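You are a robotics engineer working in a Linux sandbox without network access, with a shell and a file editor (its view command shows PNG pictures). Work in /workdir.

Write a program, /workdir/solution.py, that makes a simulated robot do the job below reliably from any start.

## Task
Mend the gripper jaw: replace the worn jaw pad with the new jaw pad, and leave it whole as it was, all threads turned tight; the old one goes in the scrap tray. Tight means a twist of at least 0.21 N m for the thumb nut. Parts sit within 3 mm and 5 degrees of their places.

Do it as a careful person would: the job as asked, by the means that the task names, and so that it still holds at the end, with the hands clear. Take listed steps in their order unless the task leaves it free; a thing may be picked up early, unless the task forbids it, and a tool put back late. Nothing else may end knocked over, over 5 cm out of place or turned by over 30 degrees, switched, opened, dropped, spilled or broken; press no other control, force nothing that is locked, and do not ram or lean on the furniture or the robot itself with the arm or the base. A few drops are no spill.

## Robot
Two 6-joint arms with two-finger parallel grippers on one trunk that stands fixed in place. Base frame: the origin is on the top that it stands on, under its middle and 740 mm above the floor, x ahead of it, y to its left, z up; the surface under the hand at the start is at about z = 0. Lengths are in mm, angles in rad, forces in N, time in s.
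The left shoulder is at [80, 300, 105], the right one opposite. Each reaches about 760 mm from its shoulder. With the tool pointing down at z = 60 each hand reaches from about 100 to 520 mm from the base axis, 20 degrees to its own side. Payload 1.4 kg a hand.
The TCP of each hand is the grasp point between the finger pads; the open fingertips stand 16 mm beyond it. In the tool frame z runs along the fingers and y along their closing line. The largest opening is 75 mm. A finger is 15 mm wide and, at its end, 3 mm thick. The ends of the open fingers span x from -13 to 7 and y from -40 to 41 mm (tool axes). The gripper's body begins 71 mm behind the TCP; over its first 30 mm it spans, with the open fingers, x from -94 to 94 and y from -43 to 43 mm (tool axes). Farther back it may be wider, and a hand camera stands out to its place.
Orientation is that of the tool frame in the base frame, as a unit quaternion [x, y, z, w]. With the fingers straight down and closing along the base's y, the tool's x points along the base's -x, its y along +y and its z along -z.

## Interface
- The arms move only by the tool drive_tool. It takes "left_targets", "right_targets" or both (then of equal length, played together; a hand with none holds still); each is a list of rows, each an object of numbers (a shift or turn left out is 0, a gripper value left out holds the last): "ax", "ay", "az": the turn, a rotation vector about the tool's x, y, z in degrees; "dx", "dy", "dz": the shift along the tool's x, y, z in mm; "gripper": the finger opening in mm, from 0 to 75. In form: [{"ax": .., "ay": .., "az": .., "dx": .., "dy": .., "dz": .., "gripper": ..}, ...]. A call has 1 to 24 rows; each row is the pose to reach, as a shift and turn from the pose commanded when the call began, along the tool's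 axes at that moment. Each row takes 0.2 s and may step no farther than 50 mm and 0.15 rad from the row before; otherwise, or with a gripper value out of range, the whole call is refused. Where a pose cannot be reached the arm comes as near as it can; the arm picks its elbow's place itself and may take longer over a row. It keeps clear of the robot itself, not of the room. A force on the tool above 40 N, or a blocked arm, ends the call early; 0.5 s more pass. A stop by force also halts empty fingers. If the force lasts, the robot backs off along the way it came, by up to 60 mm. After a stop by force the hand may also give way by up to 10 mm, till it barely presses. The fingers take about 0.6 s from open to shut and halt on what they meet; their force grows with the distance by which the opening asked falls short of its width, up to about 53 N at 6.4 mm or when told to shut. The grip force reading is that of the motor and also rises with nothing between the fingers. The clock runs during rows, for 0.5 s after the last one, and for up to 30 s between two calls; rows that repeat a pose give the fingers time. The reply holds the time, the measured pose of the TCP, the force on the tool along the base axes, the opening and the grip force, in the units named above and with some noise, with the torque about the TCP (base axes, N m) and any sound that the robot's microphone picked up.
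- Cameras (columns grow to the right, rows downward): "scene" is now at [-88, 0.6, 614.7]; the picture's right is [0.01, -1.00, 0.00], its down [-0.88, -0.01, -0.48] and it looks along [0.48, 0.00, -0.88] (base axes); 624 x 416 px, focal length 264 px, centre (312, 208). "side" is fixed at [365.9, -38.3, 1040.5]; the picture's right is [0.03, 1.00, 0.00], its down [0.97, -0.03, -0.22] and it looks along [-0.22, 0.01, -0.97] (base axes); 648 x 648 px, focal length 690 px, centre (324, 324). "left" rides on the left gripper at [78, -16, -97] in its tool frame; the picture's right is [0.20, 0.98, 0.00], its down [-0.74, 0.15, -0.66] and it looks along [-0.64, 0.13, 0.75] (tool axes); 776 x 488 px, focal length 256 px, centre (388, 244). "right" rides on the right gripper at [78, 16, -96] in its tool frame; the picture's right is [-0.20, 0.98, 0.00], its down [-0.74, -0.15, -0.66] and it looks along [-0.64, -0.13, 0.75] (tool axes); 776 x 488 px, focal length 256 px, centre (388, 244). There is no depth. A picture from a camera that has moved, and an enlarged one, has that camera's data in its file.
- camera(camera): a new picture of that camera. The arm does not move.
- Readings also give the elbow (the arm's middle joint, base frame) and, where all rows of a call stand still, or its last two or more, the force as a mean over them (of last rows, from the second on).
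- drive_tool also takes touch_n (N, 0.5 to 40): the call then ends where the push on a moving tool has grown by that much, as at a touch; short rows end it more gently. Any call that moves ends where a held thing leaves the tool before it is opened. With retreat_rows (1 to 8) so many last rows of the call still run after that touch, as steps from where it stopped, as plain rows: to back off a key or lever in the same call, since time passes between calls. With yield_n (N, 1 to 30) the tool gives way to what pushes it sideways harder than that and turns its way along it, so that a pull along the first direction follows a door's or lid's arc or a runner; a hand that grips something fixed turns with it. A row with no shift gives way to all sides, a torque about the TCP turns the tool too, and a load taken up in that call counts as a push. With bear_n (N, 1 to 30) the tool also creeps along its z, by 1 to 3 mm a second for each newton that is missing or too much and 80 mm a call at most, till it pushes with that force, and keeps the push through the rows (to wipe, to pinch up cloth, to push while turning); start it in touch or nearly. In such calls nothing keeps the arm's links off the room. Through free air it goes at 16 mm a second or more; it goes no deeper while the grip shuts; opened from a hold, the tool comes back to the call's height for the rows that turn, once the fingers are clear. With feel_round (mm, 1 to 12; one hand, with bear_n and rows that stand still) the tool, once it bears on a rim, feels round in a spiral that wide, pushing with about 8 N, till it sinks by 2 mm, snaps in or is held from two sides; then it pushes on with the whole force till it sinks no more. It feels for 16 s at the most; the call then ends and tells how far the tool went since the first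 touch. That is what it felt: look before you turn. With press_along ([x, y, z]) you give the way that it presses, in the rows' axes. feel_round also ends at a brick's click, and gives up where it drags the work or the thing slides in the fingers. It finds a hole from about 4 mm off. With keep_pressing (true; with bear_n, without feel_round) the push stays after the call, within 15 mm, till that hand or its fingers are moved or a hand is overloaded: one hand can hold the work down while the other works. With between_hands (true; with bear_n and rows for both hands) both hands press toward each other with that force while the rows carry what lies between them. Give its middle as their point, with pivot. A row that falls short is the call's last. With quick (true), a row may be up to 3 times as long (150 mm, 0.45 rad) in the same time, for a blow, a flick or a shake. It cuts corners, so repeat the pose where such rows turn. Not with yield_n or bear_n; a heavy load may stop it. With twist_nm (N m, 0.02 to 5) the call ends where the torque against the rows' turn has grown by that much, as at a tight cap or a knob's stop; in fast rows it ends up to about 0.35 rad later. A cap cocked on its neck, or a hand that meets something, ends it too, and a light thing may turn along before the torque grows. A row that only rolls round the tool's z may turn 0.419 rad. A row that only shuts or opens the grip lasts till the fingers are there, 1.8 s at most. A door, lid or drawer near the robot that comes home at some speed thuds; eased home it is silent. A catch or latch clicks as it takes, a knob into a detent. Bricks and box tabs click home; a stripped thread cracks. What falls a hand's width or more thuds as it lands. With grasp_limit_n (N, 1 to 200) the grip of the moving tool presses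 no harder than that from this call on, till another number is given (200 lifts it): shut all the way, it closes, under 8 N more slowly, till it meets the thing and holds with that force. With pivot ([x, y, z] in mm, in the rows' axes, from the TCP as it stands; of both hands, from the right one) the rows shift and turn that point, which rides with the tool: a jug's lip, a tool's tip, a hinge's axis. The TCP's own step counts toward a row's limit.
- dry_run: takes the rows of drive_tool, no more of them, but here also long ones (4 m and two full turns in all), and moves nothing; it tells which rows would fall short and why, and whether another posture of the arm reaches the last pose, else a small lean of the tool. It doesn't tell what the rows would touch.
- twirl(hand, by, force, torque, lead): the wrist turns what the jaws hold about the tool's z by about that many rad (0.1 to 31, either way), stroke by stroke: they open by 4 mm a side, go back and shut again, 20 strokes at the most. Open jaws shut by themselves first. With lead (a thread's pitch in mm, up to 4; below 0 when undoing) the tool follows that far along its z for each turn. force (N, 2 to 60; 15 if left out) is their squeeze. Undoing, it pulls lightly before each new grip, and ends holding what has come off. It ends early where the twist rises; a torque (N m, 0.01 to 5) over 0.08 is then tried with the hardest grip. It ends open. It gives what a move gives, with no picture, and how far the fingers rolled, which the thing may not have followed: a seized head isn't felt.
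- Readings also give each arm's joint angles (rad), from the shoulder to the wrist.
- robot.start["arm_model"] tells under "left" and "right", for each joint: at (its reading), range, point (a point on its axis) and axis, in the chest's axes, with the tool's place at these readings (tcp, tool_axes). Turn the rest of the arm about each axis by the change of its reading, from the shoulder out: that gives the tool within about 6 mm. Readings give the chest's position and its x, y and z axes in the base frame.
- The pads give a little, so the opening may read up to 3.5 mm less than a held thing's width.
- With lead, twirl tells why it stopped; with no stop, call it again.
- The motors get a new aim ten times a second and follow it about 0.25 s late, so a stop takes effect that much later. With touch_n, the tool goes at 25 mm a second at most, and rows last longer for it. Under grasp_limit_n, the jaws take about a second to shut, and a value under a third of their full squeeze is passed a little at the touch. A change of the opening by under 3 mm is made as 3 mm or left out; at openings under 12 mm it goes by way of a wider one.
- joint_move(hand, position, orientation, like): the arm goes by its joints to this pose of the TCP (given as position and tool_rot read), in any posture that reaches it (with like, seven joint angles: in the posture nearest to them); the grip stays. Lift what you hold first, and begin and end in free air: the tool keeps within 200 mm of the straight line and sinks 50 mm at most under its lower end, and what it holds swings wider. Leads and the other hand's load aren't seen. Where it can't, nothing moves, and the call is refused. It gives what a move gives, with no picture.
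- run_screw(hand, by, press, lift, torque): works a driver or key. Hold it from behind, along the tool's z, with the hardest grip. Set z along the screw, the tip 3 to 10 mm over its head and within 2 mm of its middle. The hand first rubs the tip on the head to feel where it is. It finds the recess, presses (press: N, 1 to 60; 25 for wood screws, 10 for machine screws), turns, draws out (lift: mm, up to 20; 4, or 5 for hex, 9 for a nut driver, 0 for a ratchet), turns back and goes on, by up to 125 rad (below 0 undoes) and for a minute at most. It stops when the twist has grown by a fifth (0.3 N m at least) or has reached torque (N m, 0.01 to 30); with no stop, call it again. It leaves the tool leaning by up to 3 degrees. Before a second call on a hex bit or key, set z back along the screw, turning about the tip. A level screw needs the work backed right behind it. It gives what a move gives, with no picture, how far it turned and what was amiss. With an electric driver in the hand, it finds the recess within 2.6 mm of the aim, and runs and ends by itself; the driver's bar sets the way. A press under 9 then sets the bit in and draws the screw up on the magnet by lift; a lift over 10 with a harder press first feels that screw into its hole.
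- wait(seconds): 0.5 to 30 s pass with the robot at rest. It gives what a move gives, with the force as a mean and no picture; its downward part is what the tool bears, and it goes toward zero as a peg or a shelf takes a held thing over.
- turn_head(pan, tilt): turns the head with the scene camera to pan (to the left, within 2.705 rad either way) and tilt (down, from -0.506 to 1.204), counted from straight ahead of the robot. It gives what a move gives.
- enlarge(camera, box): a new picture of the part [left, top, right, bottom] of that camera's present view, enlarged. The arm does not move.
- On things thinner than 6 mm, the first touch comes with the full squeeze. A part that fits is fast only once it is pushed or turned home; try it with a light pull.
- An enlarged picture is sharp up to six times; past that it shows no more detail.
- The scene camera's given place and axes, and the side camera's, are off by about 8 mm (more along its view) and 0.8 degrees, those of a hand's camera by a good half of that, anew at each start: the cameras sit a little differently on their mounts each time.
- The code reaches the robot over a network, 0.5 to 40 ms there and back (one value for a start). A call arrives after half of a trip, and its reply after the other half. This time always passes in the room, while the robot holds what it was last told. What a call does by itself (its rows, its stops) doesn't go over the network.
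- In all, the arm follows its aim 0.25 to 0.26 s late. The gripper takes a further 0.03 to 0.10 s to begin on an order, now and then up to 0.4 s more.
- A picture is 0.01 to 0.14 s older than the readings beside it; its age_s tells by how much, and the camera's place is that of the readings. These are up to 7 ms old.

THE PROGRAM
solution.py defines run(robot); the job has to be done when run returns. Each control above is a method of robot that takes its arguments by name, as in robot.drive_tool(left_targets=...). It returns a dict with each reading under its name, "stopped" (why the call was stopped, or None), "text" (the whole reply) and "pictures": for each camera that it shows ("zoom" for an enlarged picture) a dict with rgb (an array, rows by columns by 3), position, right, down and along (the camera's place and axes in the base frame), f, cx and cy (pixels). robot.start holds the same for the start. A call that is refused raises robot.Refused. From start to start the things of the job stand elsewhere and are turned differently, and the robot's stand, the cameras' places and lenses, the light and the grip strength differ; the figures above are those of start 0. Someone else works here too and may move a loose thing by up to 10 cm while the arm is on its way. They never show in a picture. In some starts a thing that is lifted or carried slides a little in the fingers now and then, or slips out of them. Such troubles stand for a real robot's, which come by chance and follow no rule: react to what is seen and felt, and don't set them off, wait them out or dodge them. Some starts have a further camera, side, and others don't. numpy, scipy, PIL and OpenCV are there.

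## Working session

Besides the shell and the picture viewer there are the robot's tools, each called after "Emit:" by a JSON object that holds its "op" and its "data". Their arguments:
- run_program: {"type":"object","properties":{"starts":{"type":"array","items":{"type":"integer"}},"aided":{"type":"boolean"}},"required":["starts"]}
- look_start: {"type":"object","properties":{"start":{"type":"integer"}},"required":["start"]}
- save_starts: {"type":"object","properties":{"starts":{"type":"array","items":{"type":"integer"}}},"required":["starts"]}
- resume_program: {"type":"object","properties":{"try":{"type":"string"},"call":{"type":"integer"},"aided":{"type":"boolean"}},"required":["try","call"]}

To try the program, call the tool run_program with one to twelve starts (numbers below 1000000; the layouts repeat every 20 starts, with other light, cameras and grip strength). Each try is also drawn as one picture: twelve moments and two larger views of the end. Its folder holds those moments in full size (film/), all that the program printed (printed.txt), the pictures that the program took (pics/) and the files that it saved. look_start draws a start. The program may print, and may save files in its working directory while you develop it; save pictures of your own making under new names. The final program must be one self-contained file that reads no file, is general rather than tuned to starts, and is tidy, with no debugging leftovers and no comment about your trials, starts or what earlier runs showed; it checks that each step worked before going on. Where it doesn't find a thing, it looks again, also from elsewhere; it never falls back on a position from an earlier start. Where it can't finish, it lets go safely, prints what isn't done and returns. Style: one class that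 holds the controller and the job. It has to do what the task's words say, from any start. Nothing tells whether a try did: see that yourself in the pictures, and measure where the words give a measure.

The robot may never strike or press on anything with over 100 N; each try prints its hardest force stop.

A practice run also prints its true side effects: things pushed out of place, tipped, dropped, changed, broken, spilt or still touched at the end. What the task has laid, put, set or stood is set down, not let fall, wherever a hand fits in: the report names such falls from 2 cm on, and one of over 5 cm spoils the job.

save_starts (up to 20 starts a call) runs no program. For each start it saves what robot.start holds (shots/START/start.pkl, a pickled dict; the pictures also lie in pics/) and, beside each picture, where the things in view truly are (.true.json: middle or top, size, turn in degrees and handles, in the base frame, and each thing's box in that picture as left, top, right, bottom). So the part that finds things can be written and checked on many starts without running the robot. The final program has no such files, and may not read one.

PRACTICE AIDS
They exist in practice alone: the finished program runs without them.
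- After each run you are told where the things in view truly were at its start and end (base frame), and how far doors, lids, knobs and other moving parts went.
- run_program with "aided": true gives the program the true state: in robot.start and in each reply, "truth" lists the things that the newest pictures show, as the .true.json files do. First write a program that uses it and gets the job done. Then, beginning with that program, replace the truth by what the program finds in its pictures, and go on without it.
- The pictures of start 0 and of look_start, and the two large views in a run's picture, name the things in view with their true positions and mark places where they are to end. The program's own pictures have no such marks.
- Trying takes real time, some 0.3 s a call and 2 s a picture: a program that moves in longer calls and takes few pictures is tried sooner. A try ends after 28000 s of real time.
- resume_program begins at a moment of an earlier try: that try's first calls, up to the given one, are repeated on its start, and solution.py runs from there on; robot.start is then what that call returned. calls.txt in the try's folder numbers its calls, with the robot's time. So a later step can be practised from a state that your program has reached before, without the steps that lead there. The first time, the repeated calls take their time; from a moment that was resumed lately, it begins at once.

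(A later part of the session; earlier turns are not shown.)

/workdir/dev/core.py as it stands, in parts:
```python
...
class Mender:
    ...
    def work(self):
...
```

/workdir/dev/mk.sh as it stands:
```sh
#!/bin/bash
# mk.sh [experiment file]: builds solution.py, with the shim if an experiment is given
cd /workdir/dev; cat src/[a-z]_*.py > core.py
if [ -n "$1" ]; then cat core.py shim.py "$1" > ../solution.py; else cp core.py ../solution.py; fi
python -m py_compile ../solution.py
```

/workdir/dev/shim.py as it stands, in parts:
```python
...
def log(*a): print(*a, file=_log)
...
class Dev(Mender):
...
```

```bash
cd /workdir/runs/029_start13; ls | head -20; grep -n -E '>>>>|!!!!|####' log.txt | cut -c1-200 | head -150
```

```text
calls.txt
exam_0158.pkl
exam_0327.pkl
exam_0410.pkl
exam_0455.pkl
exam_0541.pkl
exam_0614.pkl
exam_0661.pkl
exam_0695.pkl
exam_0735.pkl
exam_0785.pkl
exam_0837.pkl
exam_0877.pkl
exam_0926.pkl
exam_0940.pkl
exam_0951.pkl
exam_0961.pkl
exam_0976.pkl
exam_0982.pkl
exam_0988.pkl
26:>>>> anchor [311.44 -80.17] [284.   -79.53] TRUE [([300.0, -80.0, 38.0], -90.0, 0)] [14.13 -3.66]
31:#### move left nut on the table at call 40
131:!!!! mishap left nut TEST DROP at row 7 of 11
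132:#### mishap at call 139
137:>>>> review ['tray'] unseen []
158:>>>> examine [158] left nut True guess [252.  69.] centre [246.69  69.07  21.05] tilt 1 yaw 130 TRUE ([263.0, 68.0, 22.0], 24.0, 0)
167:>>>> review ['worn pad', 'new pad', 'frame', 'right nut'] unseen []
168:#### move left nut on the table at call 166
170:>>>> grasp left nut right margin 10 span 27 at [ 0. -0. 20.] slant 0 tool slant 1 z [-0.01 -0.01 -1.  ] ease 0.33
210:#### move right nut on the table at call 203
316:!!!! mishap right nut TEST DROP at row 2 of 5
317:#### mishap at call 307
324:>>>> review ['tray'] unseen []
343:>>>> examine [327] right nut True guess [ 221. -240.] centre [ 268.44 -181.92   54.49] tilt 3 yaw 11 TRUE ([285.0, -182.0, 55.0], 61.0, 0)
352:>>>> review ['worn pad', 'new pad', 'frame', 'left nut'] unseen []
353:#### move right nut on the table at call 335
356:>>>> grasp right nut right margin 10 span 27 at [ 0. -0. 20.] slant 0 tool slant 3 z [-0.01  0.04 -1.  ] ease 0.36
387:#### move frame on the table at call 366
390:>>>> grasp frame right margin 10 span 52 at [ 0. -0. 19.] slant 0 tool slant 0 z [-0. -0. -1.] ease 0.36
411:!!!! mishap frame TEST DROP at row 4 of 5
412:#### mishap at call 388
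420:>>>> review ['tray'] unseen []
438:>>>> examine [410] frame True guess [210. -93.] centre [208.52 -93.86   5.14] tilt 1 yaw -1 TRUE ([225.0, -94.0, 5.0], -91.0, 0)
447:>>>> review ['worn pad', 'new pad', 'left nut', 'right nut'] unseen []
448:#### move worn pad in the tray at call 418
451:>>>> grasp worn pad right margin 10 span 29 at [ 0.  -0.  22.5] slant 0 tool slant 0 z [-0. -0. -1.] ease 0.36
468:!!!! mishap worn pad TEST DROP at row 2 of 20
469:#### mishap at call 436
474:>>>> review ['tray'] unseen []
495:>>>> examine [455] worn pad True guess [303. -93.] centre [285.04 -88.2   43.49] tilt 2 yaw 0 TRUE ([301.0, -89.0, 44.0], -90.0, 2)
504:>>>> review ['new pad', 'frame', 'left nut', 'right nut'] unseen []
505:#### move worn pad in the tray at call 463
508:>>>> grasp worn pad right margin 10 span 29 at [ 0.  -0.  22.5] slant 0 tool slant 2 z [ 0.   -0.03 -1.  ] ease 0.35
543:#### move new pad home at call 495
548:>>>> grasp new pad left margin 10 span 29 at [-0.    4.46 21.39] slant 28 tool slant 28 z [-0.46 -0.08 -0.88] ease 0.27
575:!!!! mishap new pad TEST DROP at row 8 of 11
576:#### mishap at call 521
582:>>>> review ['tray'] unseen []
603:>>>> examine [541] new pad True guess [265. -67.] centre [227.14 -16.15  23.68] tilt 1 yaw -3 TRUE ([243.0, -17.0, 23.0], 87.0, 0)
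612:>>>> review ['worn pad', 'frame', 'left nut', 'right nut'] unseen []
613:#### move new pad home at call 549
616:>>>> grasp new pad right margin 10 span 29 at [ 0.  -0.  32.5] slant 0 tool slant 1 z [-0.01 -0.01 -1.  ] ease 0.36
654:#### move frame home at call 587
657:>>>> grasp frame right margin 10 span 52 at [ 0. -0. 21.] slant 0 tool slant 1 z [ 0.01  0.   -1.  ] ease 0.36
662:!!!! mishap frame the frame is not where it was
663:#### mishap at call 593
670:>>>> review ['tray'] unseen []
688:>>>> examine [614] frame True guess [210. -93.] centre [207.79 -94.37   4.97] tilt 1 yaw -0 TRUE ([224.0, -95.0, 5.0], -90.0, 0)
697:>>>> review ['worn pad', 'new pad', 'left nut', 'right nut'] unseen []
698:#### move frame home at call 622
701:>>>> grasp frame right margin 10 span 52 at [ 0. -0. 21.] slant 0 tool slant 1 z [ 0.01 -0.   -1.  ] ease 0.36
716:!!!! mishap frame the frame is not where it was
717:#### mishap at call 637
727:>>>> review ['tray'] unseen []
745:>>>> examine [661] frame True guess [210. -93.] centre [207.68 -94.33   4.99] tilt 1 yaw -0 TRUE ([224.0, -95.0, 5.0], -90.0, 0)
754:>>>> review ['worn pad', 'new pad', 'left nut', 'right nut'] unseen []
755:#### move frame home at call 669
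758:>>>> grasp frame right margin 10 span 52 at [ 0. -0. 21.] slant 0 tool slant 1 z [ 0.01 -0.   -1.  ] ease 0.36
763:!!!! mishap frame the frame is not where it was
764:#### mishap at call 675
770:>>>> review ['tray'] unseen []
788:>>>> examine [695] frame True guess [210. -93.] centre [207.78 -94.24   4.95] tilt 1 yaw -0 TRUE ([224.0, -95.0, 5.0], -90.0, 0)
797:>>>> review ['worn pad', 'new pad', 'left nut', 'right nut'] unseen []
798:#### move frame home at call 703
801:>>>> grasp frame right margin 10 span 52 at [ 0. -0. 21.] slant 0 tool slant 1 z [ 0.01  0.   -1.  ] ease 0.36
810:!!!! mishap frame the frame is not where it was
811:#### mishap at call 713
819:>>>> review ['tray'] unseen []
837:>>>> examine [735] frame True guess [210. -93.] centre [207.71 -94.37   4.95] tilt 1 yaw -0 TRUE ([224.0, -95.0, 5.0], -90.0, 0)
846:>>>> review ['worn pad', 'new pad', 'left nut', 'right nut'] unseen []
847:#### move frame home at call 743
850:>>>> grasp frame left margin 10 span 52 at [-0.    2.78 20.76] slant 10 tool slant 10 z [ 0.01 -0.17 -0.98] ease 0.36
868:!!!! mishap frame the fingers missed the frame
869:#### mishap at call 762
878:>>>> review ['tray'] unseen []
896:>>>> examine [785] frame True guess [213. -96.] centre [212.77 -94.85   4.75] tilt 1 yaw 0 TRUE ([229.0, -95.0, 5.0], -90.0, 0)
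905:>>>> review ['worn pad', 'new pad', 'left nut', 'right nut'] unseen []
906:#### move frame home at call 793
909:>>>> grasp frame right margin 10 span 52 at [ 0.    5.47 20.04] slant 20 tool slant 20 z [ 0.02 -0.34 -0.94] ease 0.27
930:!!!! mishap frame the fingers missed the frame
931:#### mishap at call 815
939:>>>> review ['tray'] unseen []
957:>>>> examine [837] frame True guess [213. -96.] centre [212.74 -97.17   4.82] tilt 1 yaw -0 TRUE ([229.0, -98.0, 5.0], -90.0, 0)
966:>>>> review ['worn pad', 'new pad', 'left nut', 'right nut'] unseen []
967:#### move frame home at call 845
970:>>>> grasp frame right margin 10 span 52 at [ -0.   -35.47  20.04] slant 20 tool slant 20 z [ 0.01  0.34 -0.94] ease 0.08
980:!!!! mishap frame something is in the way to the frame
981:#### mishap at call 856
988:>>>> review ['tray'] unseen []
1006:>>>> examine [877] frame True guess [213. -96.] centre [212.66 -97.4    5.48] tilt 1 yaw 0 TRUE ([229.0, -98.0, 5.0], -90.0, 0)
1015:>>>> review ['worn pad', 'new pad', 'left nut', 'right nut'] unseen []
1016:#### move frame home at call 885
1019:>>>> grasp frame right margin 10 span 52 at [ 0.    5.47 20.04] slant 20 tool slant 20 z [ 0.01 -0.34 -0.94] ease 0.27
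1037:!!!! mishap frame the fingers missed the frame
1038:#### mishap at call 904
1046:>>>> review ['tray'] unseen []
1066:>>>> examine [926] frame False guess [ 261. -120.] centre [212.9  -97.13   4.71] tilt 1 yaw -0 TRUE ([219.0, -471.0, 99.0], 129.0, 24)
1084:>>>> examine [940] frame False guess [213. -97.] centre [212.9  -97.13   4.71] tilt 1 yaw -0 TRUE ([221.0, -470.0, 99.0], 129.0, 25)
1099:>>>> examine [951] frame False guess [  18. -309.] centre [212.9  -97.13   4.71] tilt 1 yaw -0 TRUE ([218.0, -468.0, 98.0], 129.0, 25)
1113:>>>> examine [961] frame False guess [ 18. 306.] centre [212.9  -97.13   4.71] tilt 1 yaw -0 TRUE ([219.0, -469.0, 98.0], 128.0, 26)
1131:>>>> examine [976] frame False guess [213. -97.] centre [212.9  -97.13   4.71] tilt 1 yaw -0 TRUE ([221.0, -469.0, 97.0], 127.0, 27)
1141:>>>> examine [982] frame False guess [264. 483.] centre [212.9  -97.13   4.71] tilt 1 yaw -0 TRUE ([220.0, -469.0, 97.0], 127.0, 27)
1151:>>>> examine [988] frame False guess [435. 525.] centre [212.9  -97.13   4.71] tilt 1 yaw -0 TRUE ([219.0, -468.0, 97.0], 127.0, 27)
1161:>>>> examine [994] frame False guess [612. 540.] centre [212.9  -97.13   4.71] tilt 1 yaw -0 TRUE ([220.0, -469.0, 97.0], 126.0, 27)
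1179:>>>> examine [1009] frame False guess [213. -97.] centre [212.9  -97.13   4.71] tilt 1 yaw -0 TRUE ([220.0, -468.0, 97.0], 126.0, 28)
1189:>>>> examine [1015] frame False guess [ 186. -489.] centre [212.9  -97.13   4.71] tilt 1 yaw -0 TRUE ([221.0, -471.0, 97.0], 125.0, 28)
1199:>>>> examine [1021] frame False guess [ 345. -570.] centre [212.9  -97.13   4.71] tilt 1 yaw -0 TRUE ([221.0, -467.0, 96.0], 125.0, 28)
1221:>>>> examine [1038] frame False guess [ 261. -120.] centre [212.9  -97.13   4.71] tilt 1 yaw -0 TRUE ([221.0, -470.0, 96.0], 125.0, 28)
1239:>>>> examine [1052] frame False guess [213. -97.] centre [212.9  -97.13   4.71] tilt 1 yaw -0 TRUE ([221.0, -470.0, 96.0], 124.0, 28)
1259:>>>> examine [1067] frame False guess [  18. -309.] centre [212.9  -97.13   4.71] tilt 1 yaw -0 TRUE ([223.0, -471.0, 98.0], 124.0, 29)
1272:>>>> examine [1077] frame False guess [ 18. 306.] centre [212.9  -97.13   4.71] tilt 1 yaw -0 TRUE ([223.0, -471.0, 97.0], 124.0, 30)
1290:>>>> examine [1092] frame False guess [213. -97.] centre [212.9  -97.13   4.71] tilt 1 yaw -0 TRUE ([221.0, -469.0, 94.0], 124.0, 29)
1300:>>>> examine [1098] frame False guess [426. 525.] centre [212.9  -97.13   4.71] tilt 1 yaw -0 TRUE ([221.0, -470.0, 94.0], 124.0, 30)
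1310:>>>> examine [1104] frame False guess [603. 543.] centre [212.9  -97.13   4.71] tilt 1 yaw -0 TRUE ([221.0, -469.0, 94.0], 124.0, 30)
1328:>>>> examine [1119] frame False guess [213. -97.] centre [212.9  -97.13   4.71] tilt 1 yaw -0 TRUE ([223.0, -471.0, 94.0], 124.0, 30)
1338:>>>> examine [1125] frame False guess [ 183. -489.] centre [212.9  -97.13   4.71] tilt 1 yaw -0 TRUE ([223.0, -470.0, 94.0], 124.0, 31)
1348:>>>> examine [1131] frame False guess [ 354. -576.] centre [212.9  -97.13   4.71] tilt 1 yaw -0 TRUE ([233.0, -478.0, 96.0], 123.0, 34)
1370:>>>> examine [1148] frame False guess [ 261. -120.] centre [212.9  -97.13   4.71] tilt 1 yaw -0 TRUE ([224.0, -477.0, 91.0], 123.0, 32)
1388:>>>> examine [1162] frame False guess [213. -97.] centre [212.9  -97.13   4.71] tilt 1 yaw -0 TRUE ([225.0, -472.0, 93.0], 123.0, 32)
1404:>>>> examine [1174] frame False guess [  18. -306.] centre [212.9  -97.13   4.71] tilt 1 yaw -0 TRUE ([222.0, -467.0, 95.0], 124.0, 30)
1414:>>>> examine [1180] frame False guess [ 18. 306.] centre [212.9  -97.13   4.71] tilt 1 yaw -0 TRUE ([222.0, -466.0, 93.0], 124.0, 29)
1432:>>>> examine [1195] frame False guess [213. -97.] centre [212.9  -97.13   4.71] tilt 1 yaw -0 TRUE ([252.0, -472.0, 5.0], 107.0, 0)
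1442:>>>> examine [1201] frame False guess [420. 522.] centre [212.9  -97.13   4.71] tilt 1 yaw -0 TRUE ([252.0, -472.0, 5.0], 107.0, 0)
1452:>>>> examine [1207] frame False guess [600. 537.] centre [212.9  -97.13   4.71] tilt 1 yaw -0 TRUE ([252.0, -472.0, 5.0], 107.0, 0)
1470:>>>> examine [1222] frame False guess [213. -97.] centre [212.9  -97.13   4.71] tilt 1 yaw -0 TRUE ([252.0, -472.0, 5.0], 107.0, 0)
1488:>>>> examine [1234] frame True guess [ 234. -477.] centre [ 234.12 -472.51    4.74] tilt 1 yaw 17 TRUE ([252.0, -472.0, 5.0], 107.0, 0)
1508:>>>> examine [1249] worn pad False guess [ 293. -369.] centre [ 292.61 -369.13   17.07] tilt 1 yaw 180 TRUE ([84.0, -342.0, 17.0], 0.0, 0)
1519:>>>> examine [1255] worn pad False guess [   3. -333.] centre [ 292.61 -369.13   17.07] tilt 1 yaw 180 TRUE ([84.0, -342.0, 17.0], 0.0, 0)
1544:>>>> examine [1275] right nut True guess [ 186. -246.] centre [ 188.61 -245.7    11.47] tilt 0 yaw -5 TRUE ([205.0, -246.0, 12.0], 134.0, 0)
1545:>>>> review ['worn pad', 'new pad', 'left nut', 'right nut'] unseen ['worn pad']
1546:#### move frame home at call 1275
1549:>>>> grasp frame right margin 10 span 52 at [ -0.   -34.79  18.16] slant 20 tool slant 20 z [-0.09  0.32 -0.94] ease 0.20
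1599:#### move frame home at call 1317
1608:>>>> grasp frame right margin 10 span 52 at [-0.   -4.79 18.16] slant 20 tool slant 20 z [-0.35 -0.01 -0.94] ease 0.35
1653:#### move left nut home at call 1363
1659:>>>> grasp left nut left margin 10 span 27 at [ 0. -0. 20.] slant 0 tool slant 0 z [ 0.  0. -1.] ease 0.36
1696:#### turn left nut run down at call 1403
1797:>>>> drag {'left': np.float64(0.07)}
1798:#### move right nut home at call 1503
1805:>>>> grasp right nut right margin 10 span 27 at [ 0. -0. 20.] slant 0 tool slant 0 z [ 0.    0.01 -1.  ] ease 0.23
1836:#### turn right nut run down at call 1539
1929:>>>> drag {'left': np.float64(0.07), 'right': np.float64(0.08)}
1930:#### turn right nut snug at call 1631
1985:>>>> drag {'left': np.float64(0.07), 'right': np.float64(0.08)}
1986:#### turn left nut tight at call 1685
2002:>>>> drag {'left': np.float64(0.07), 'right': np.float64(0.08)}
2003:#### turn right nut tight at call 1700
2019:>>>> drag {'left': np.float64(0.07), 'right': np.float64(0.08)}
2050:>>>> examine [1738] worn pad False guess [ 293. -369.] centre [ 292.61 -369.13   17.07] tilt 1 yaw 180 TRUE ([84.0, -342.0, 17.0], 0.0, 0)
2070:>>>> examine [1752] worn pad False guess [309. -84.] centre [ 292.61 -369.13   17.07] tilt 1 yaw 180 TRUE ([84.0, -342.0, 17.0], 0.0, 0)
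```

```bash
cd /workdir/runs/029_start13; sed -n '654,662p;698,716p;847,868p;906,930p;967,980p;1016,1048p' log.txt | cut -c1-330
```

```text
#### move frame home at call 587
588 t832 grip<release<pick r x1 {'grasp_limit_n': 200, 'g': 69} at [285.3  -78.54  92.01] yaw -90 sl 0 F [1.4, 2.0, 0.5] M [-0.04, -0.02, -0.01] w 69.3 
589 dry_run every row is in reach
>>>> grasp frame right margin 10 span 52 at [ 0. -0. 21.] slant 0 tool slant 1 z [ 0.01  0.   -1.  ] ease 0.36
590 t832 rise<cruise<approach r x1  at [284.64 -80.11  97.01] yaw -90 sl 0 F [-0.7, -0.6, -1.8] M [-0.01, -0.03, -0.04] w 69.3 
591 t834 cruise<approach<approach r x3  at [208.33 -92.24 101.16] yaw -91 sl 1 F [5.3, 3.5, 2.4] M [-0.01, 0.02, 0.06] w 69.3 
      [593:0] look fit fixture share 0.91 moved [ 0.69 -0.59  0.47] [ 0.72 -0.48  0.08]
      [593:1] refit fit frame share 0.53 moved [-0.87 -0.07  1.14] [-0.13  0.4   0.32] centre [207.69 -93.92   6.28] tilt 0 [-0.18  0.04] yaw -0.2 TRUE ([224.0, -95.0, 5.0], -90.0, 0)
!!!! mishap frame the frame is not where it was
#### move frame home at call 622
623 t874 grip<release<pick r x1 {'grasp_limit_n': 200, 'g': 69} at [ 198.23 -464.7   114.81] yaw 130 sl 0 F [1.4, 0.1, -0.8] M [0.05, 0.0, 0.03] w 69.1 
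624 dry_run every row is in reach
>>>> grasp frame right margin 10 span 52 at [ 0. -0. 21.] slant 0 tool slant 1 z [ 0.01 -0.   -1.  ] ease 0.36
625 t880 cruise<approach<approach r x24  at [ 206.68 -115.29   98.18] yaw -95 sl 0 F [-1.6, -3.1, -2.5] M [0.02, -0.01, -0.03] w 69.1 
626 t880 cruise<approach<approach r x1  at [207.34 -93.8   97.73] yaw -90 sl 1 F [-1.4, -4.3, -2.2] M [-0.01, 0.01, -0.01] w 69.1 
      [628:0] look fit fixture share 0.86 moved [-0.88  0.04 -0.3 ] [ 0.48 -0.07  0.19]
      [628:1] refit fit frame share 0.57 moved [-0.15  0.55  0.99] [-0.15  0.21 -0.04] centre [207.66 -93.81   5.96] tilt 0 [-0.4   0.22] yaw -0.2 TRUE ([224.0, -95.0, 5.0], -90.0, 0)
629 dry_run every row is in reach
630 t884 line<settle<approach r x3 {'touch_n': 20} at [208.29 -92.15  45.73] yaw -90 sl 1 F [0.8, 0.6, 0.8] M [-0.04, 0.05, 0.03] w 69.1 
      [632:0] look fit fixture share 0.77 moved [ 0.1   1.46 -0.93] [ 0.21 -0.56  0.19]
      [632:1] refit fit frame share 0.55 moved [-0.41 -0.52  0.51] [-0.09  0.07 -0.27] centre [207.25 -94.32   6.48] tilt 0 [-0.33  0.31] yaw -0.5 TRUE ([224.0, -95.0, 5.0], -90.0, 0)
633 t886 line<settle<approach r x1 {'touch_n': 20} at [207.74 -94.51  27.85] yaw -90 sl 1 F [1.2, 2.7, 5.4] M [0.0, -0.11, -0.01] w 68.9 
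634 t886 line<settle<approach r x1 {'touch_n': 20} at [207.54 -94.4   27.47] yaw -90 sl 1 F [0.5, 0.9, 8.1] M [0.05, -0.18, 0.02] w 68.9 
635 t887 line<settle<approach r x1 {'touch_n': 20} at [207.74 -94.71  27.17] yaw -90 sl 1 F [-0.7, -0.8, 11.0] M [0.09, -0.32, 0.01] w 68.9 
      [637:0] look fit fixture share 0.67 moved [ 0.49 -0.23 -0.2 ] [-0.03  0.11 -0.4 ]
      [637:1] look fit fixture share 0.69 moved [ 0.5  -0.08 -0.02] [-0.17  0.2  -0.51]
      [637:2] refit fit frame share 0.54 moved [-0.    0.01 -0.35] [0.12 0.07 0.1 ] centre [207.25 -94.32   6.13] tilt 0 [-0.26  0.19] yaw -0.4 TRUE ([224.0, -95.0, 5.0], -90.0, 0)
!!!! mishap frame the frame is not where it was
#### move frame home at call 743
744 t1031 grip<release<pick l x1 {'grasp_limit_n': 200, 'g': 69} at [196.68 465.02 114.72] yaw -130 sl 0 F [1.2, 0.7, 1.2] M [0.02, -0.03, -0.03] w 68.9 
745 dry_run every row is in reach
>>>> grasp frame left margin 10 span 52 at [-0.    2.78 20.76] slant 10 tool slant 10 z [ 0.01 -0.17 -0.98] ease 0.36
746 t1037 cruise<approach<approach l x24  at [207.38  23.   100.45] yaw 101 sl 9 F [-0.1, -2.8, 0.0] M [0.0, -0.07, 0.09] w 68.9 
747 t1038 cruise<approach<approach l x4  at [206.55 -87.86  97.66] yaw 89 sl 10 F [-2.2, 5.9, -2.5] M [-0.04, -0.02, 0.05] w 68.9 
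      [749:0] look fit fixture share 0.96 moved [-2.88 -1.14 -1.52] [-0.54  0.37 -0.25]
      [749:1] refit fit frame share 0.75 moved [-0.32 -0.06  1.36] [0.15 0.1  0.14] centre [207.4  -94.44   6.31] tilt 0 [-0.46 -0.11] yaw -0.1 TRUE ([224.0, -95.0, 5.0], -90.0, 0)
750 dry_run every row is in reach
751 t1042 line<settle<approach l x3 {'touch_n': 20} at [206.57 -88.55  46.06] yaw 89 sl 9 F [-0.3, 1.1, 1.1] M [0.02, 0.0, 0.02] w 68.9 
      [753:0] look fit fixture share 0.85 moved [-0.69 -0.2   1.19] [-0.1   0.3  -0.07]
      [753:1] refit fit frame share 0.68 moved [-0.34  0.13 -0.26] [-0.02  0.25  0.05] centre [207.08 -94.31   6.05] tilt 0 [-0.21 -0.09] yaw -0.0 TRUE ([224.0, -95.0, 5.0], -90.0, 0)
754 t1044 line<settle<approach l x1 {'touch_n': 20} at [207.02 -90.    28.14] yaw 90 sl 10 F [0.7, 1.1, 4.7] M [0.07, -0.12, 0.03] w 68.9 
755 t1044 line<settle<approach l x1 {'touch_n': 20} at [207.12 -90.1   27.26] yaw 90 sl 10 F [-0.5, 2.5, 7.1] M [0.14, -0.25, 0.03] w 68.9 
756 t1045 line<settle<approach l x1 {'touch_n': 20} at [206.92 -90.28  27.07] yaw 90 sl 10 F [-0.4, -0.1, 8.3] M [0.15, -0.19, 0.05] w 68.9 
      [758:0] look fit fixture share 0.74 moved [-0.62  0.34  0.4 ] [ 0.23 -0.    0.35]
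      [758:1] refit fit frame share 0.68 moved [1.3  2.94 3.36] [ 1.43 -0.84 -0.01] centre [208.31 -91.5    9.41] tilt 2 [-1.04 -1.52] yaw -0.1 TRUE ([224.0, -95.0, 5.0], -90.0, 0)
759 t1046 line<settle<approach l x1 {'touch_n': 20} at [207.31 -90.45  27.2 ] yaw 90 sl 9 F [-2.6, 3.4, 8.3] M [0.09, -0.23, 0.06] w 68.9 
760 t1047 line<settle<approach l x1 {'touch_n': 20} at [207.74 -90.07  26.82] yaw 90 sl 9 F [-1.0, 4.2, 8.9] M [0.13, -0.25, 0.03] w 68.9 
761 t1048 line<settle<approach l x1 {'touch_n': 20} at [207.51 -90.26  27.12] yaw 90 sl 9 F [-0.9, -0.1, 8.9] M [0.3, -0.23, 0.02] w 68.9 
762 t1049 grip<pick<take l x1 {'grasp_limit_n': 200, 'g': 0} at [194.2  -91.65  18.98] yaw 90 sl 9 F [-2.7, -0.4, 6.0] M [0.23, -0.18, 0.05] w 9.7 
!!!! mishap frame the fingers missed the frame
#### move frame home at call 793
794 t1094 grip<release<pick r x1 {'grasp_limit_n': 200, 'g': 69} at [ 198.31 -464.9   115.16] yaw 130 sl 0 F [0.4, -0.9, -0.1] M [-0.03, 0.01, 0.02] w 69.1 
795 dry_run every row is in reach
>>>> grasp frame right margin 10 span 52 at [ 0.    5.47 20.04] slant 20 tool slant 20 z [ 0.02 -0.34 -0.94] ease 0.27
796 t1099 cruise<approach<approach r x24  at [ 211.11 -101.76   97.63] yaw -95 sl 18 F [-0.3, -1.7, -1.0] M [0.03, -0.01, -0.06] w 69.1 
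797 t1100 cruise<approach<approach r x1  at [212.7  -81.67  97.67] yaw -90 sl 20 F [0.2, -2.1, -1.4] M [0.0, 0.04, -0.08] w 69.1 
      [799:0] look fit fixture share 0.86 moved [-1.23 -0.97  1.22] [-0.34 -0.02  0.41]
      [799:1] refit fit frame share 0.83 moved [-0.52 -0.09  1.54] [0.21 0.48 0.13] centre [212.29 -94.95   6.29] tilt 1 [-0.54 -0.26] yaw 0.2 TRUE ([229.0, -95.0, 5.0], -90.0, 0)
800 dry_run every row is in reach
801 t1104 line<settle<approach r x3 {'touch_n': 20} at [211.46 -81.94  45.55] yaw -91 sl 20 F [0.4, 0.1, 0.4] M [0.0, 0.06, -0.02] w 69.1 
      [803:0] look fit fixture share 0.97 moved [-0.93 -0.22 -0.32] [ 0.3  -0.2   0.04]
      [803:1] refit fit frame share 0.85 moved [-0.01 -0.31 -0.79] [-0.58 -0.12 -0.17] centre [212.27 -95.21   5.5 ] tilt 1 [-0.66  0.32] yaw 0.0 TRUE ([229.0, -95.0, 5.0], -90.0, 0)
804 t1106 line<settle<approach r x2 {'touch_n': 20} at [210.17 -88.21  29.  ] yaw -90 sl 20 F [-0.1, 5.0, 6.8] M [0.01, -0.19, 0.08] w 68.9 
805 t1106 line<settle<approach r x1 {'touch_n': 20} at [210.66 -87.63  28.22] yaw -91 sl 19 F [-2.9, 4.7, 12.0] M [0.17, -0.38, 0.17] w 68.6 
806 t1107 line<settle<approach r x1 {'touch_n': 20} at [210.77 -87.4   27.82] yaw -90 sl 20 F [-3.7, 4.4, 14.7] M [0.18, -0.47, 0.16] w 68.6 
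      [808:0] look fit fixture share 0.96 moved [ 1.71 -0.35 -1.88] [ 0.55 -0.35 -0.05]
      [808:1] refit fit frame share 0.77 moved [ 0.6   0.44 -0.89] [-0.66 -0.17 -0.43] centre [212.85 -94.71   4.6 ] tilt 1 [-0.83  0.99] yaw -0.4 TRUE ([229.0, -95.0, 5.0], -90.0, 0)
809 t1109 line<settle<approach r x1 {'touch_n': 20} at [209.97 -87.41  28.28] yaw -90 sl 21 F [-6.7, 6.5, 19.7] M [0.27, -0.66, 0.26] w 68.4 
810 t1110 line<settle<approach r x1 {'touch_n': 20} at [209.28 -88.91  27.09] yaw -90 sl 21 F [-8.5, 8.6, 24.6] M [0.22, -0.83, 0.32] w 68.2 
811 t1111 line<settle<approach r x1 {'touch_n': 20} at [209.58 -89.31  25.9 ] yaw -90 sl 21 F [-11.8, 8.0, 28.6] M [0.32, -0.95, 0.33] w 68.2 
812 t1112 grip<pick<take r x1 {'grasp_limit_n': 200, 'g': 0} at [196.36 -93.99  28.8 ] yaw -90 sl 22 F [-1.0, 0.5, -0.8] M [-0.08, 0.12, -0.04] w 46.4 stops so far: 1, the hardest at 40 N | stopped in row 1 (right hand): the force on the tool passed its limit at 40 N (the readings are from after the stop); the commanded pose is 
813 t1112 grip<deepen<pick r x1 {'grasp_limit_n': 200, 'g': 50.4} at [199.53 -92.61  27.63] yaw -90 sl 22 F [-3.2, 0.7, -0.4] M [0.02, -0.02, 0.03] w 50.4 stops so far: 1, the hardest at 40 N
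814 t1113 line<deepen<pick r x1  at [199.33 -92.82  26.04] yaw -90 sl 22 F [-1.1, 4.2, 4.3] M [-0.04, -0.06, 0.07] w 50.4 stops so far: 1, the hardest at 40 N
815 t1114 grip<deepen<pick r x1 {'grasp_limit_n': 200, 'g': 0} at [192.35 -92.54  24.05] yaw -90 sl 22 F [-2.7, 2.1, 2.9] M [0.09, 0.0, 0.18] w 9.7 stops so far: 1, the hardest at 40 N
!!!! mishap frame the fingers missed the frame
#### move frame home at call 845
846 t1157 grip<release<pick r x1 {'grasp_limit_n': 200, 'g': 69} at [ 198.08 -464.63  114.96] yaw 130 sl 0 F [1.0, -0.4, 0.9] M [0.01, -0.02, 0.03] w 69.1 stops so far: 1, the hardest at 40 N
847 dry_run every row is in reach
>>>> grasp frame right margin 10 span 52 at [ -0.   -35.47  20.04] slant 20 tool slant 20 z [ 0.01  0.34 -0.94] ease 0.08
848 t1163 cruise<approach<approach r x24  at [ 249.57 -191.02   98.36] yaw 105 sl 15 F [2.7, -1.3, 1.5] M [0.03, -0.03, 0.02] w 69.1 stops so far: 1, the hardest at 40 N
849 t1165 cruise<approach<approach r x7  at [ 212.09 -139.64   98.6 ] yaw 90 sl 20 F [1.0, -0.3, 1.2] M [0.01, 0.04, 0.01] w 69.1 stops so far: 1, the hardest at 40 N
      [851:0] look fit fixture share 0.78 moved [-3.12  0.91 -0.95] [ 0.28 -0.5   0.23]
      [851:1] refit fit frame share 0.97 moved [ 0.25  0.13 -0.43] [-0.25 -0.74 -0.14] centre [212.93 -97.02   4.39] tilt 2 [-1.6   0.34] yaw -0.2 TRUE ([229.0, -98.0, 5.0], -90.0, 0)
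852 dry_run every row is in reach
853 t1168 line<settle<approach r x3 {'touch_n': 20} at [ 212.06 -138.2    42.  ] yaw 90 sl 20 F [-2.2, -2.3, 1.6] M [0.02, 0.08, 0.02] w 69.1 stops so far: 1, the hardest at 40 N
      [855:0] look fit fixture share 0.74 moved [-0.83  0.53 -1.14] [-0.03 -0.66  0.05]
      [855:1] refit fit frame share 0.96 moved [-0.21  0.01  0.55] [-0.29 -0.08  0.17] centre [212.71 -96.99   4.93] tilt 2 [-1.68  0.62] yaw 0.0 TRUE ([229.0, -98.0, 5.0], -90.0, 0)
856 t1170 line<settle<approach r x1 {'touch_n': 20} at [ 209.86 -137.11   32.45] yaw 90 sl 20 F [0.1, 0.7, 1.4] M [-0.02, 0.12, -0.07] w 69.1 stops so far: 1, the hardest at 40 N | stopped in row 1 (right hand): the force on the tool changed by as much as was asked; the commanded pose now lies on the row's line, as far along as 
!!!! mishap frame something is in the way to the frame
#### move frame home at call 885
886 t1212 grip<release<pick r x1 {'grasp_limit_n': 200, 'g': 69} at [ 196.76 -464.71  114.64] yaw 130 sl 0 F [0.8, -0.9, 0.4] M [-0.02, -0.01, -0.02] w 69.1 stops so far: 1, the hardest at 40 N
887 dry_run every row is in reach
>>>> grasp frame right margin 10 span 52 at [ 0.    5.47 20.04] slant 20 tool slant 20 z [ 0.01 -0.34 -0.94] ease 0.27
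888 t1218 cruise<approach<approach r x24  at [ 212.63 -104.02   98.28] yaw -95 sl 18 F [-2.1, -4.7, -1.1] M [0.04, -0.01, -0.03] w 69.1 stops so far: 1, the hardest at 40 N
889 t1219 cruise<approach<approach r x1  at [211.38 -84.23  98.4 ] yaw -90 sl 20 F [-1.8, -7.4, -1.6] M [0.07, 0.0, 0.01] w 69.1 stops so far: 1, the hardest at 40 N
      [891:0] look fit fixture share 0.85 moved [-0.76 -0.65  1.49] [-0.06  0.26  0.15]
      [891:1] refit fit frame share 0.78 moved [-0.43  0.33  1.29] [0.24 0.69 0.04] centre [212.29 -97.08   6.77] tilt 0 [-0.17 -0.17] yaw 0.1 TRUE ([229.0, -98.0, 5.0], -90.0, 0)
892 dry_run every row is in reach
893 t1222 line<settle<approach r x3 {'touch_n': 20} at [212.17 -83.87  45.02] yaw -90 sl 20 F [-0.1, -1.1, 1.1] M [-0.01, 0.03, 0.0] w 69.1 stops so far: 1, the hardest at 40 N
      [895:0] look fit fixture share 0.97 moved [ 0.26 -0.51  0.14] [ 0.29 -0.21 -0.15]
      [895:1] refit fit frame share 0.75 moved [ 0.15 -0.63 -1.26] [-0.54 -0.09 -0.09] centre [212.43 -97.67   5.51] tilt 0 [-0.27  0.37] yaw -0.0 TRUE ([229.0, -98.0, 5.0], -90.0, 0)
896 t1224 line<settle<approach r x2 {'touch_n': 20} at [209.7  -90.13  29.09] yaw -90 sl 21 F [-1.1, 6.8, 7.4] M [0.06, -0.29, 0.15] w 68.6 stops so far: 1, the hardest at 40 N
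897 t1225 line<settle<approach r x1 {'touch_n': 20} at [210.2  -89.64  28.3 ] yaw -90 sl 20 F [-3.9, 6.7, 12.3] M [0.11, -0.41, 0.17] w 68.6 stops so far: 1, the hardest at 40 N
898 t1226 line<settle<approach r x1 {'touch_n': 20} at [210.49 -89.75  27.72] yaw -90 sl 20 F [-4.0, 9.2, 16.6] M [0.13, -0.56, 0.24] w 68.4 stops so far: 1, the hardest at 40 N
      [900:0] look fit fixture share 0.97 moved [ 1.5  -0.07 -1.94] [ 0.58 -0.21  0.2 ]
      [900:1] refit fit frame share 0.78 moved [ 0.49  0.49 -0.8 ] [-0.58 -0.22 -0.34] centre [212.9  -97.13   4.71] tilt 1 [-0.49  0.95] yaw -0.4 TRUE ([229.0, -98.0, 5.0], -90.0, 0)
901 t1228 line<settle<approach r x1 {'touch_n': 20} at [209.4  -90.08  28.26] yaw -90 sl 21 F [-7.9, 9.3, 22.1] M [0.26, -0.69, 0.29] w 68.2 stops so far: 1, the hardest at 40 N
902 t1228 line<settle<approach r x1 {'touch_n': 20} at [209.   -91.48  27.07] yaw -90 sl 21 F [-9.8, 9.1, 24.0] M [0.24, -0.81, 0.37] w 68.2 stops so far: 1, the hardest at 40 N
903 t1229 line<settle<approach r x1 {'touch_n': 20} at [209.1  -91.38  26.67] yaw -90 sl 21 F [-11.9, 8.4, 28.1] M [0.3, -0.97, 0.45] w 68.0 stops so far: 1, the hardest at 40 N
904 t1230 grip<pick<take r x1 {'grasp_limit_n': 200, 'g': 0} at [203.25 -98.57  27.68] yaw -90 sl 23 F [0.1, 1.7, -3.4] M [0.14, -0.14, 0.15] w 21.3 stops so far: 2, the hardest at 40 N | stopped in row 1 (right hand): the force on the tool passed its limit at 40 N (the readings are from after the stop); the commanded pose is no
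!!!! mishap frame the fingers missed the frame
#### mishap at call 904
905 t1236 grip<release<draw_back r x1 {'grasp_limit_n': 200, 'g': 69} at [203.14 -95.3   24.35] yaw -90 sl 22 F [-0.2, -0.5, -0.9] M [-0.02, 0.04, -0.07] w 21.3 stops so far: 2, the hardest at 40 N
906 t1240 rise<draw_back<recover r x3 {'touch_n': 15} at [205.42 -90.83  94.77] yaw -90 sl 20 F [3.2, 4.4, -0.7] M [-0.03, 0.07, -0.09] w 21.3 stops so far: 2, the hardest at 40 N
907 t1242 rise<draw_back<recover r x1 {'touch_n': 15} at [206.92 -90.93  99.06] yaw -91 sl 20 F [-2.1, -1.9, -3.7] M [0.02, -0.05, -0.01] w 21.3 stops so far: 2, the hardest at 40 N
908 t1248 cruise<rest<draw_back r x24  at [ 212.74 -461.29  123.46] yaw 136 sl 1 F [0.6, 0.2, -2.5] M [-0.01, 0.07, 0.03] w 21.3 stops so far: 2, the hardest at 40 N
909 t1249 cruise<rest<draw_back r x1  at [ 197.9  -464.79  115.45] yaw 130 sl 0 F [1.8, -1.6, -0.7] M [0.0, 0.1, 0.06] w 21.6 stops so far: 2, the hardest at 40 N
      [911:0] search fit tray share 0.96 moved [ 0.21 -0.21 -0.35] [0.11 0.08 0.01] centre [ 294.53 -370.39   16.8 ] tilt 0 [ 0.08 -0.11] yaw -0.0 TRUE ([310.0, -370.0, 18.0], -90.0, 0)
      [911:1] search fit tray share 0.96 moved [-0.01  0.01  0.01] [0.01 0.01 0.  ] centre [ 294.51 -370.38   16.81] tilt 0 [ 0.09 -0.12] yaw 0.0 TRUE ([310.0, -370.0, 18.0], -90.0, 0)
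>>>> review ['tray'] unseen []
      [914:0] look fit fixture share 0.96 moved [-1.59 -0.36 -0.25] [ 0.06 -0.12 -0.  ]
      likely 0.2s near [ 261. -120.    5.] 0.50 [234. -86.  51.] t57 | -0.30 [229. -95.  38.] t0
```

```bash
cd /workdir/dev; ./mk.sh; wc -l ../solution.py
```

```text
1543 ../solution.py
```

Emit:
{"op": "run_program", "data": {"starts": [101,102,107,114]}}

```text
start 101: the program ran to its end; ended at 1496 s after 1089 calls; force stops 0; side effects: none; picture: runs/030_start101/film.png
truly, at the start (base frame, mm): new jaw pad middle [254.0, 235.0, 13.0], turned -159.0 degrees; clamp frame middle [300.0, 20.0, 38.0], turned -90.0 degrees; thumb nut middle [300.0, 110.0, 55.0], turned -90.0 degrees; thumb nut middle [300.0, -70.0, 55.0], turned -90.0 degrees; worn jaw pad middle [300.0, 20.0, 42.0], turned -90.0 degrees; jaw scrap top [310.0, -270.0, 4.0], turned -90.0 degrees; scrap tray middle [310.0, -270.0, 18.0], turned -90.0 degrees; leaflet middle [547.0, 66.0, 133.0], turned -94.0 degrees; folding rule middle [670.0, -460.0, 17.0], turned -97.0 degrees; marker pen middle [670.0, 490.0, 9.0], turned -75.0 degrees
truly, at the end (base frame, mm): new jaw pad middle [300.0, 19.0, 42.0], turned 90.0 degrees; clamp frame middle [299.0, 20.0, 38.0], turned -90.0 degrees; thumb nut middle [300.0, 110.0, 54.0], turned -92.0 degrees; thumb nut middle [300.0, -70.0, 55.0], turned -101.0 degrees; worn jaw pad middle [311.0, -274.0, 17.0], turned -89.0 degrees; jaw scrap top [310.0, -270.0, 4.0], turned -90.0 degrees; scrap tray middle [310.0, -270.0, 18.0], turned -90.0 degrees
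Trying again: the new pad has slipped out of the fingers.
The right nut bears 0.35 N m.
The left nut bears 0.39 N m.
The right nut bears 0.36 N m.
The jaw is mended.

start 102: the program ran to its end; ended at 1192 s after 793 calls; force stops 0; side effects: none; picture: runs/030_start102/film.png
truly, at the start (base frame, mm): new jaw pad middle [259.0, 240.0, 13.0], turned 96.0 degrees; clamp frame middle [250.0, -30.0, 38.0], turned -90.0 degrees; thumb nut middle [250.0, 60.0, 55.0], turned -90.0 degrees; thumb nut middle [250.0, -120.0, 55.0], turned -90.0 degrees; worn jaw pad middle [250.0, -30.0, 42.0], turned -90.0 degrees; jaw scrap top [260.0, -320.0, 4.0], turned -90.0 degrees; scrap tray middle [260.0, -320.0, 18.0], turned -90.0 degrees; leaflet middle [571.0, -144.0, 133.0], turned -84.0 degrees; marker pen middle [620.0, 440.0, 9.0], turned -75.0 degrees; folding rule middle [620.0, -510.0, 17.0], turned -97.0 degrees
truly, at the end (base frame, mm): new jaw pad middle [250.0, -30.0, 42.0], turned 90.0 degrees; clamp frame middle [250.0, -30.0, 38.0], turned -90.0 degrees; thumb nut middle [250.0, 60.0, 54.0], turned -143.0 degrees; thumb nut middle [250.0, -120.0, 55.0], turned 129.0 degrees; worn jaw pad middle [260.0, -320.0, 17.0], turned 90.0 degrees; jaw scrap top [260.0, -320.0, 4.0], turned -90.0 degrees; scrap tray middle [260.0, -320.0, 18.0], turned -90.0 degrees; folding rule middle [620.0, -510.0, 17.0], turned -97.0 degrees; marker pen middle [620.0, 440.0, 9.0], turned -75.0 degrees
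The right nut bears 0.35 N m.
The left nut bears 0.39 N m.
The right nut bears 0.52 N m.
The jaw is mended.

start 107: the program ran to its end; ended at 1466 s after 1155 calls; force stops 5, the hardest at 53 N; side effects: none; picture: runs/030_start107/film.png
truly, at the start (base frame, mm): new jaw pad middle [212.0, 393.0, 13.0], turned -170.0 degrees; clamp frame middle [200.0, 70.0, 38.0], turned -90.0 degrees; thumb nut middle [200.0, 160.0, 55.0], turned -90.0 degrees; thumb nut middle [200.0, -20.0, 55.0], turned -90.0 degrees; worn jaw pad middle [200.0, 70.0, 42.0], turned -90.0 degrees; jaw scrap top [210.0, -220.0, 4.0], turned -90.0 degrees; leaflet middle [505.0, 121.0, 133.0], turned -82.0 degrees; folding rule middle [570.0, -410.0, 17.0], turned -97.0 degrees; scrap tray middle [210.0, -220.0, 18.0], turned -90.0 degrees; marker pen middle [570.0, 540.0, 9.0], turned -75.0 degrees
truly, at the end (base frame, mm): new jaw pad middle [200.0, 69.0, 42.0], turned 90.0 degrees; clamp frame middle [200.0, 70.0, 39.0], turned -90.0 degrees; thumb nut middle [200.0, 160.0, 54.0], turned 173.0 degrees; thumb nut middle [99.0, -137.0, 12.0], turned -73.0 degrees; worn jaw pad middle [209.0, -222.0, 17.0], turned -90.0 degrees; jaw scrap top [210.0, -220.0, 4.0], turned -90.0 degrees; scrap tray middle [210.0, -220.0, 18.0], turned -90.0 degrees; marker pen middle [570.0, 540.0, 9.0], turned -75.0 degrees; leaflet middle [505.0, 121.0, 133.0], turned -82.0 degrees
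Trying again: the frame is not where it was.
Trying again: the right nut has slipped out of the fingers.
Trying again: the right nut is not where it was.
Trying again: the right nut is not where it was.
Trying again: the right nut is not where it was.
Trying again: the right nut is not where it was.
Trying again: the right nut is not where it was.
Trying again: the right nut is not where it was.
Trying again: the right nut is not where it was.
Stopped: the right nut is not where it was. Not done: right nut home; right nut run down; right nut snug; left nut tight; right nut tight

start 114: the program ran to its end; ended at 1617 s after 1512 calls; force stops 1, the hardest at 40 N; side effects: none; picture: runs/030_start114/film.png
truly, at the start (base frame, mm): new jaw pad middle [201.0, 337.0, 13.0], turned -56.0 degrees; clamp frame middle [300.0, 20.0, 38.0], turned -90.0 degrees; thumb nut middle [300.0, 110.0, 55.0], turned -90.0 degrees; thumb nut middle [300.0, -70.0, 55.0], turned -90.0 degrees; worn jaw pad middle [300.0, 20.0, 42.0], turned -90.0 degrees; jaw scrap top [310.0, -270.0, 4.0], turned -90.0 degrees; scrap tray middle [310.0, -270.0, 18.0], turned -90.0 degrees; leaflet middle [543.0, -81.0, 133.0], turned -94.0 degrees; folding rule middle [670.0, -460.0, 17.0], turned -97.0 degrees; marker pen middle [670.0, 490.0, 9.0], turned -75.0 degrees
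truly, at the end (base frame, mm): new jaw pad middle [300.0, 20.0, 42.0], turned -90.0 degrees; clamp frame middle [300.0, 20.0, 38.0], turned -90.0 degrees; thumb nut middle [300.0, 110.0, 54.0], turned -94.0 degrees; thumb nut middle [113.0, -233.0, 14.0], turned -143.0 degrees; worn jaw pad middle [313.0, -272.0, 17.0], turned -91.0 degrees; jaw scrap top [310.0, -270.0, 4.0], turned -90.0 degrees; scrap tray middle [310.0, -270.0, 18.0], turned -90.0 degrees
Trying again: the right nut is not where it was put.
Trying again: the fingers missed the right nut.
Trying again: the right nut is out of reach.
Trying again: the right nut is out of reach.
Trying again: the right nut is out of reach.
Trying again: the right nut is out of reach.
Trying again: the right nut is out of reach.
Trying again: the right nut is out of reach.
Trying again: the right nut is out of reach.
Stopped: the right nut is out of reach. Not done: right nut home; right nut run down; right nut snug; left nut tight; right nut tight
```

View /workdir/runs/030_start107/film.png

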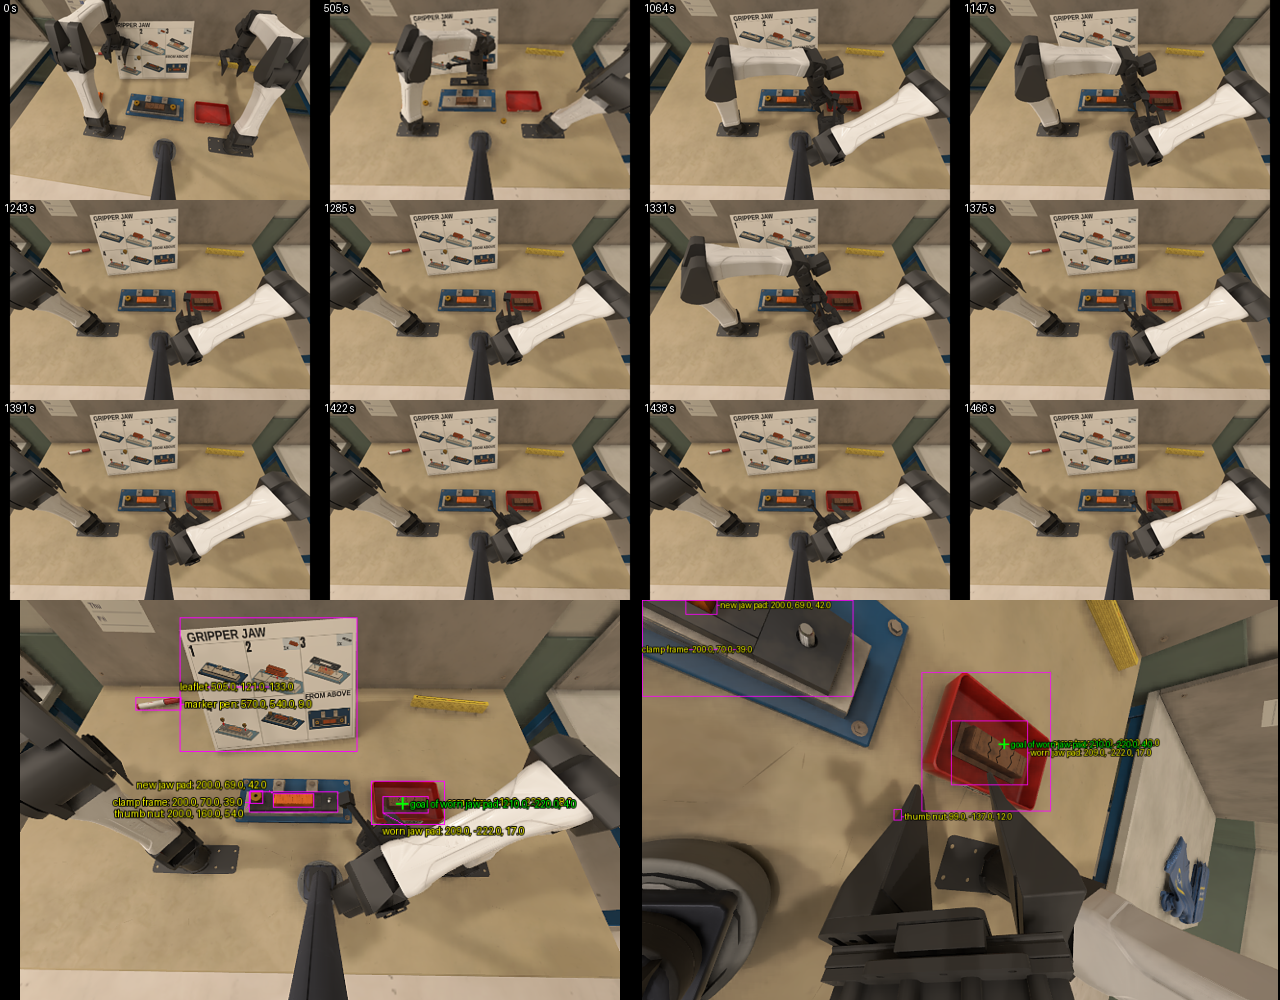

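```bash
cd /workdir/runs/030_start107; ls; ls pics | wc -l; head -c 1500 calls.txt; echo; grep -n -i -E 'stop' calls.txt | cut -c1-220 | head -40
```

```text
calls.txt
film
film.png
pics
printed.txt
solution.py
962
1 1.7 s drive_tool
2 3.5 s drive_tool
3 5.5 s drive_tool
4 5.6 s camera
5 5.7 s enlarge
6 7.8 s drive_tool
7 7.9 s camera
8 8.0 s enlarge
9 9.3 s turn_head
10 9.3 s camera
11 9.8 s enlarge
12 10.2 s camera
13 10.2 s enlarge
14 15.9 s drive_tool
15 16.8 s drive_tool
16 16.9 s camera
17 16.9 s enlarge
18 22.8 s drive_tool
19 24.0 s drive_tool
20 24.0 s camera
21 24.1 s enlarge
22 24.4 s camera
23 30.1 s drive_tool
24 31.4 s drive_tool
25 36.9 s drive_tool
26 40.3 s drive_tool
27 40.4 s camera
28 40.4 s enlarge
29 46.4 s drive_tool
30 47.5 s drive_tool
31 47.5 s camera
32 47.6 s enlarge
33 48.0 s camera
34 53.6 s drive_tool
35 55.2 s drive_tool
36 55.2 s camera
37 55.4 s camera
38 55.8 s camera
39 56.3 s enlarge
40 56.8 s camera
41 57.2 s enlarge
42 58.1 s drive_tool
43 63.6 s drive_tool
44 64.8 s drive_tool
45 64.8 s camera
46 64.9 s enlarge
47 66.2 s drive_tool
48 67.0 s drive_tool
49 67.7 s drive_tool
50 67.8 s camera
51 67.8 s enlarge
52 69.0 s drive_tool
53 70.0 s drive_tool
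54 75.4 s drive_tool
55 76.3 s drive_tool
56 81.8 s drive_tool
57 81.8 s camera
58 81.9 s enlarge
59 83.0 s drive_tool
60 84.0 s drive_tool
61 89.5 s drive_tool
62 90.4 s drive_tool
63 96.0 s drive_tool
64 96.0 s camera
65 96.1 s enlarge
66 97.2 s drive_tool
67 98.2 s drive_tool
68 103.6 s drive_tool
69 104.6 s drive_tool
70 110.0 s drive_tool
71 111.0 s drive_tool
72 111.0 s camera
73 111.1 s enlarge
74 112.2 s drive_tool
75 113.0 s drive_tool
76 113.9 s drive_tool
77 119.4 s drive_tool
78 120.3 s driv
```

```bash
cd /workdir/dev; cat > x14.py <<'E'
def run(robot):
    s=Dev(robot)
    try: s.work()
    except Exception: log(traceback.format_exc()); raise
    log('END', s.tr)
E
./mk.sh x14.py
```

```text
(no output)
```

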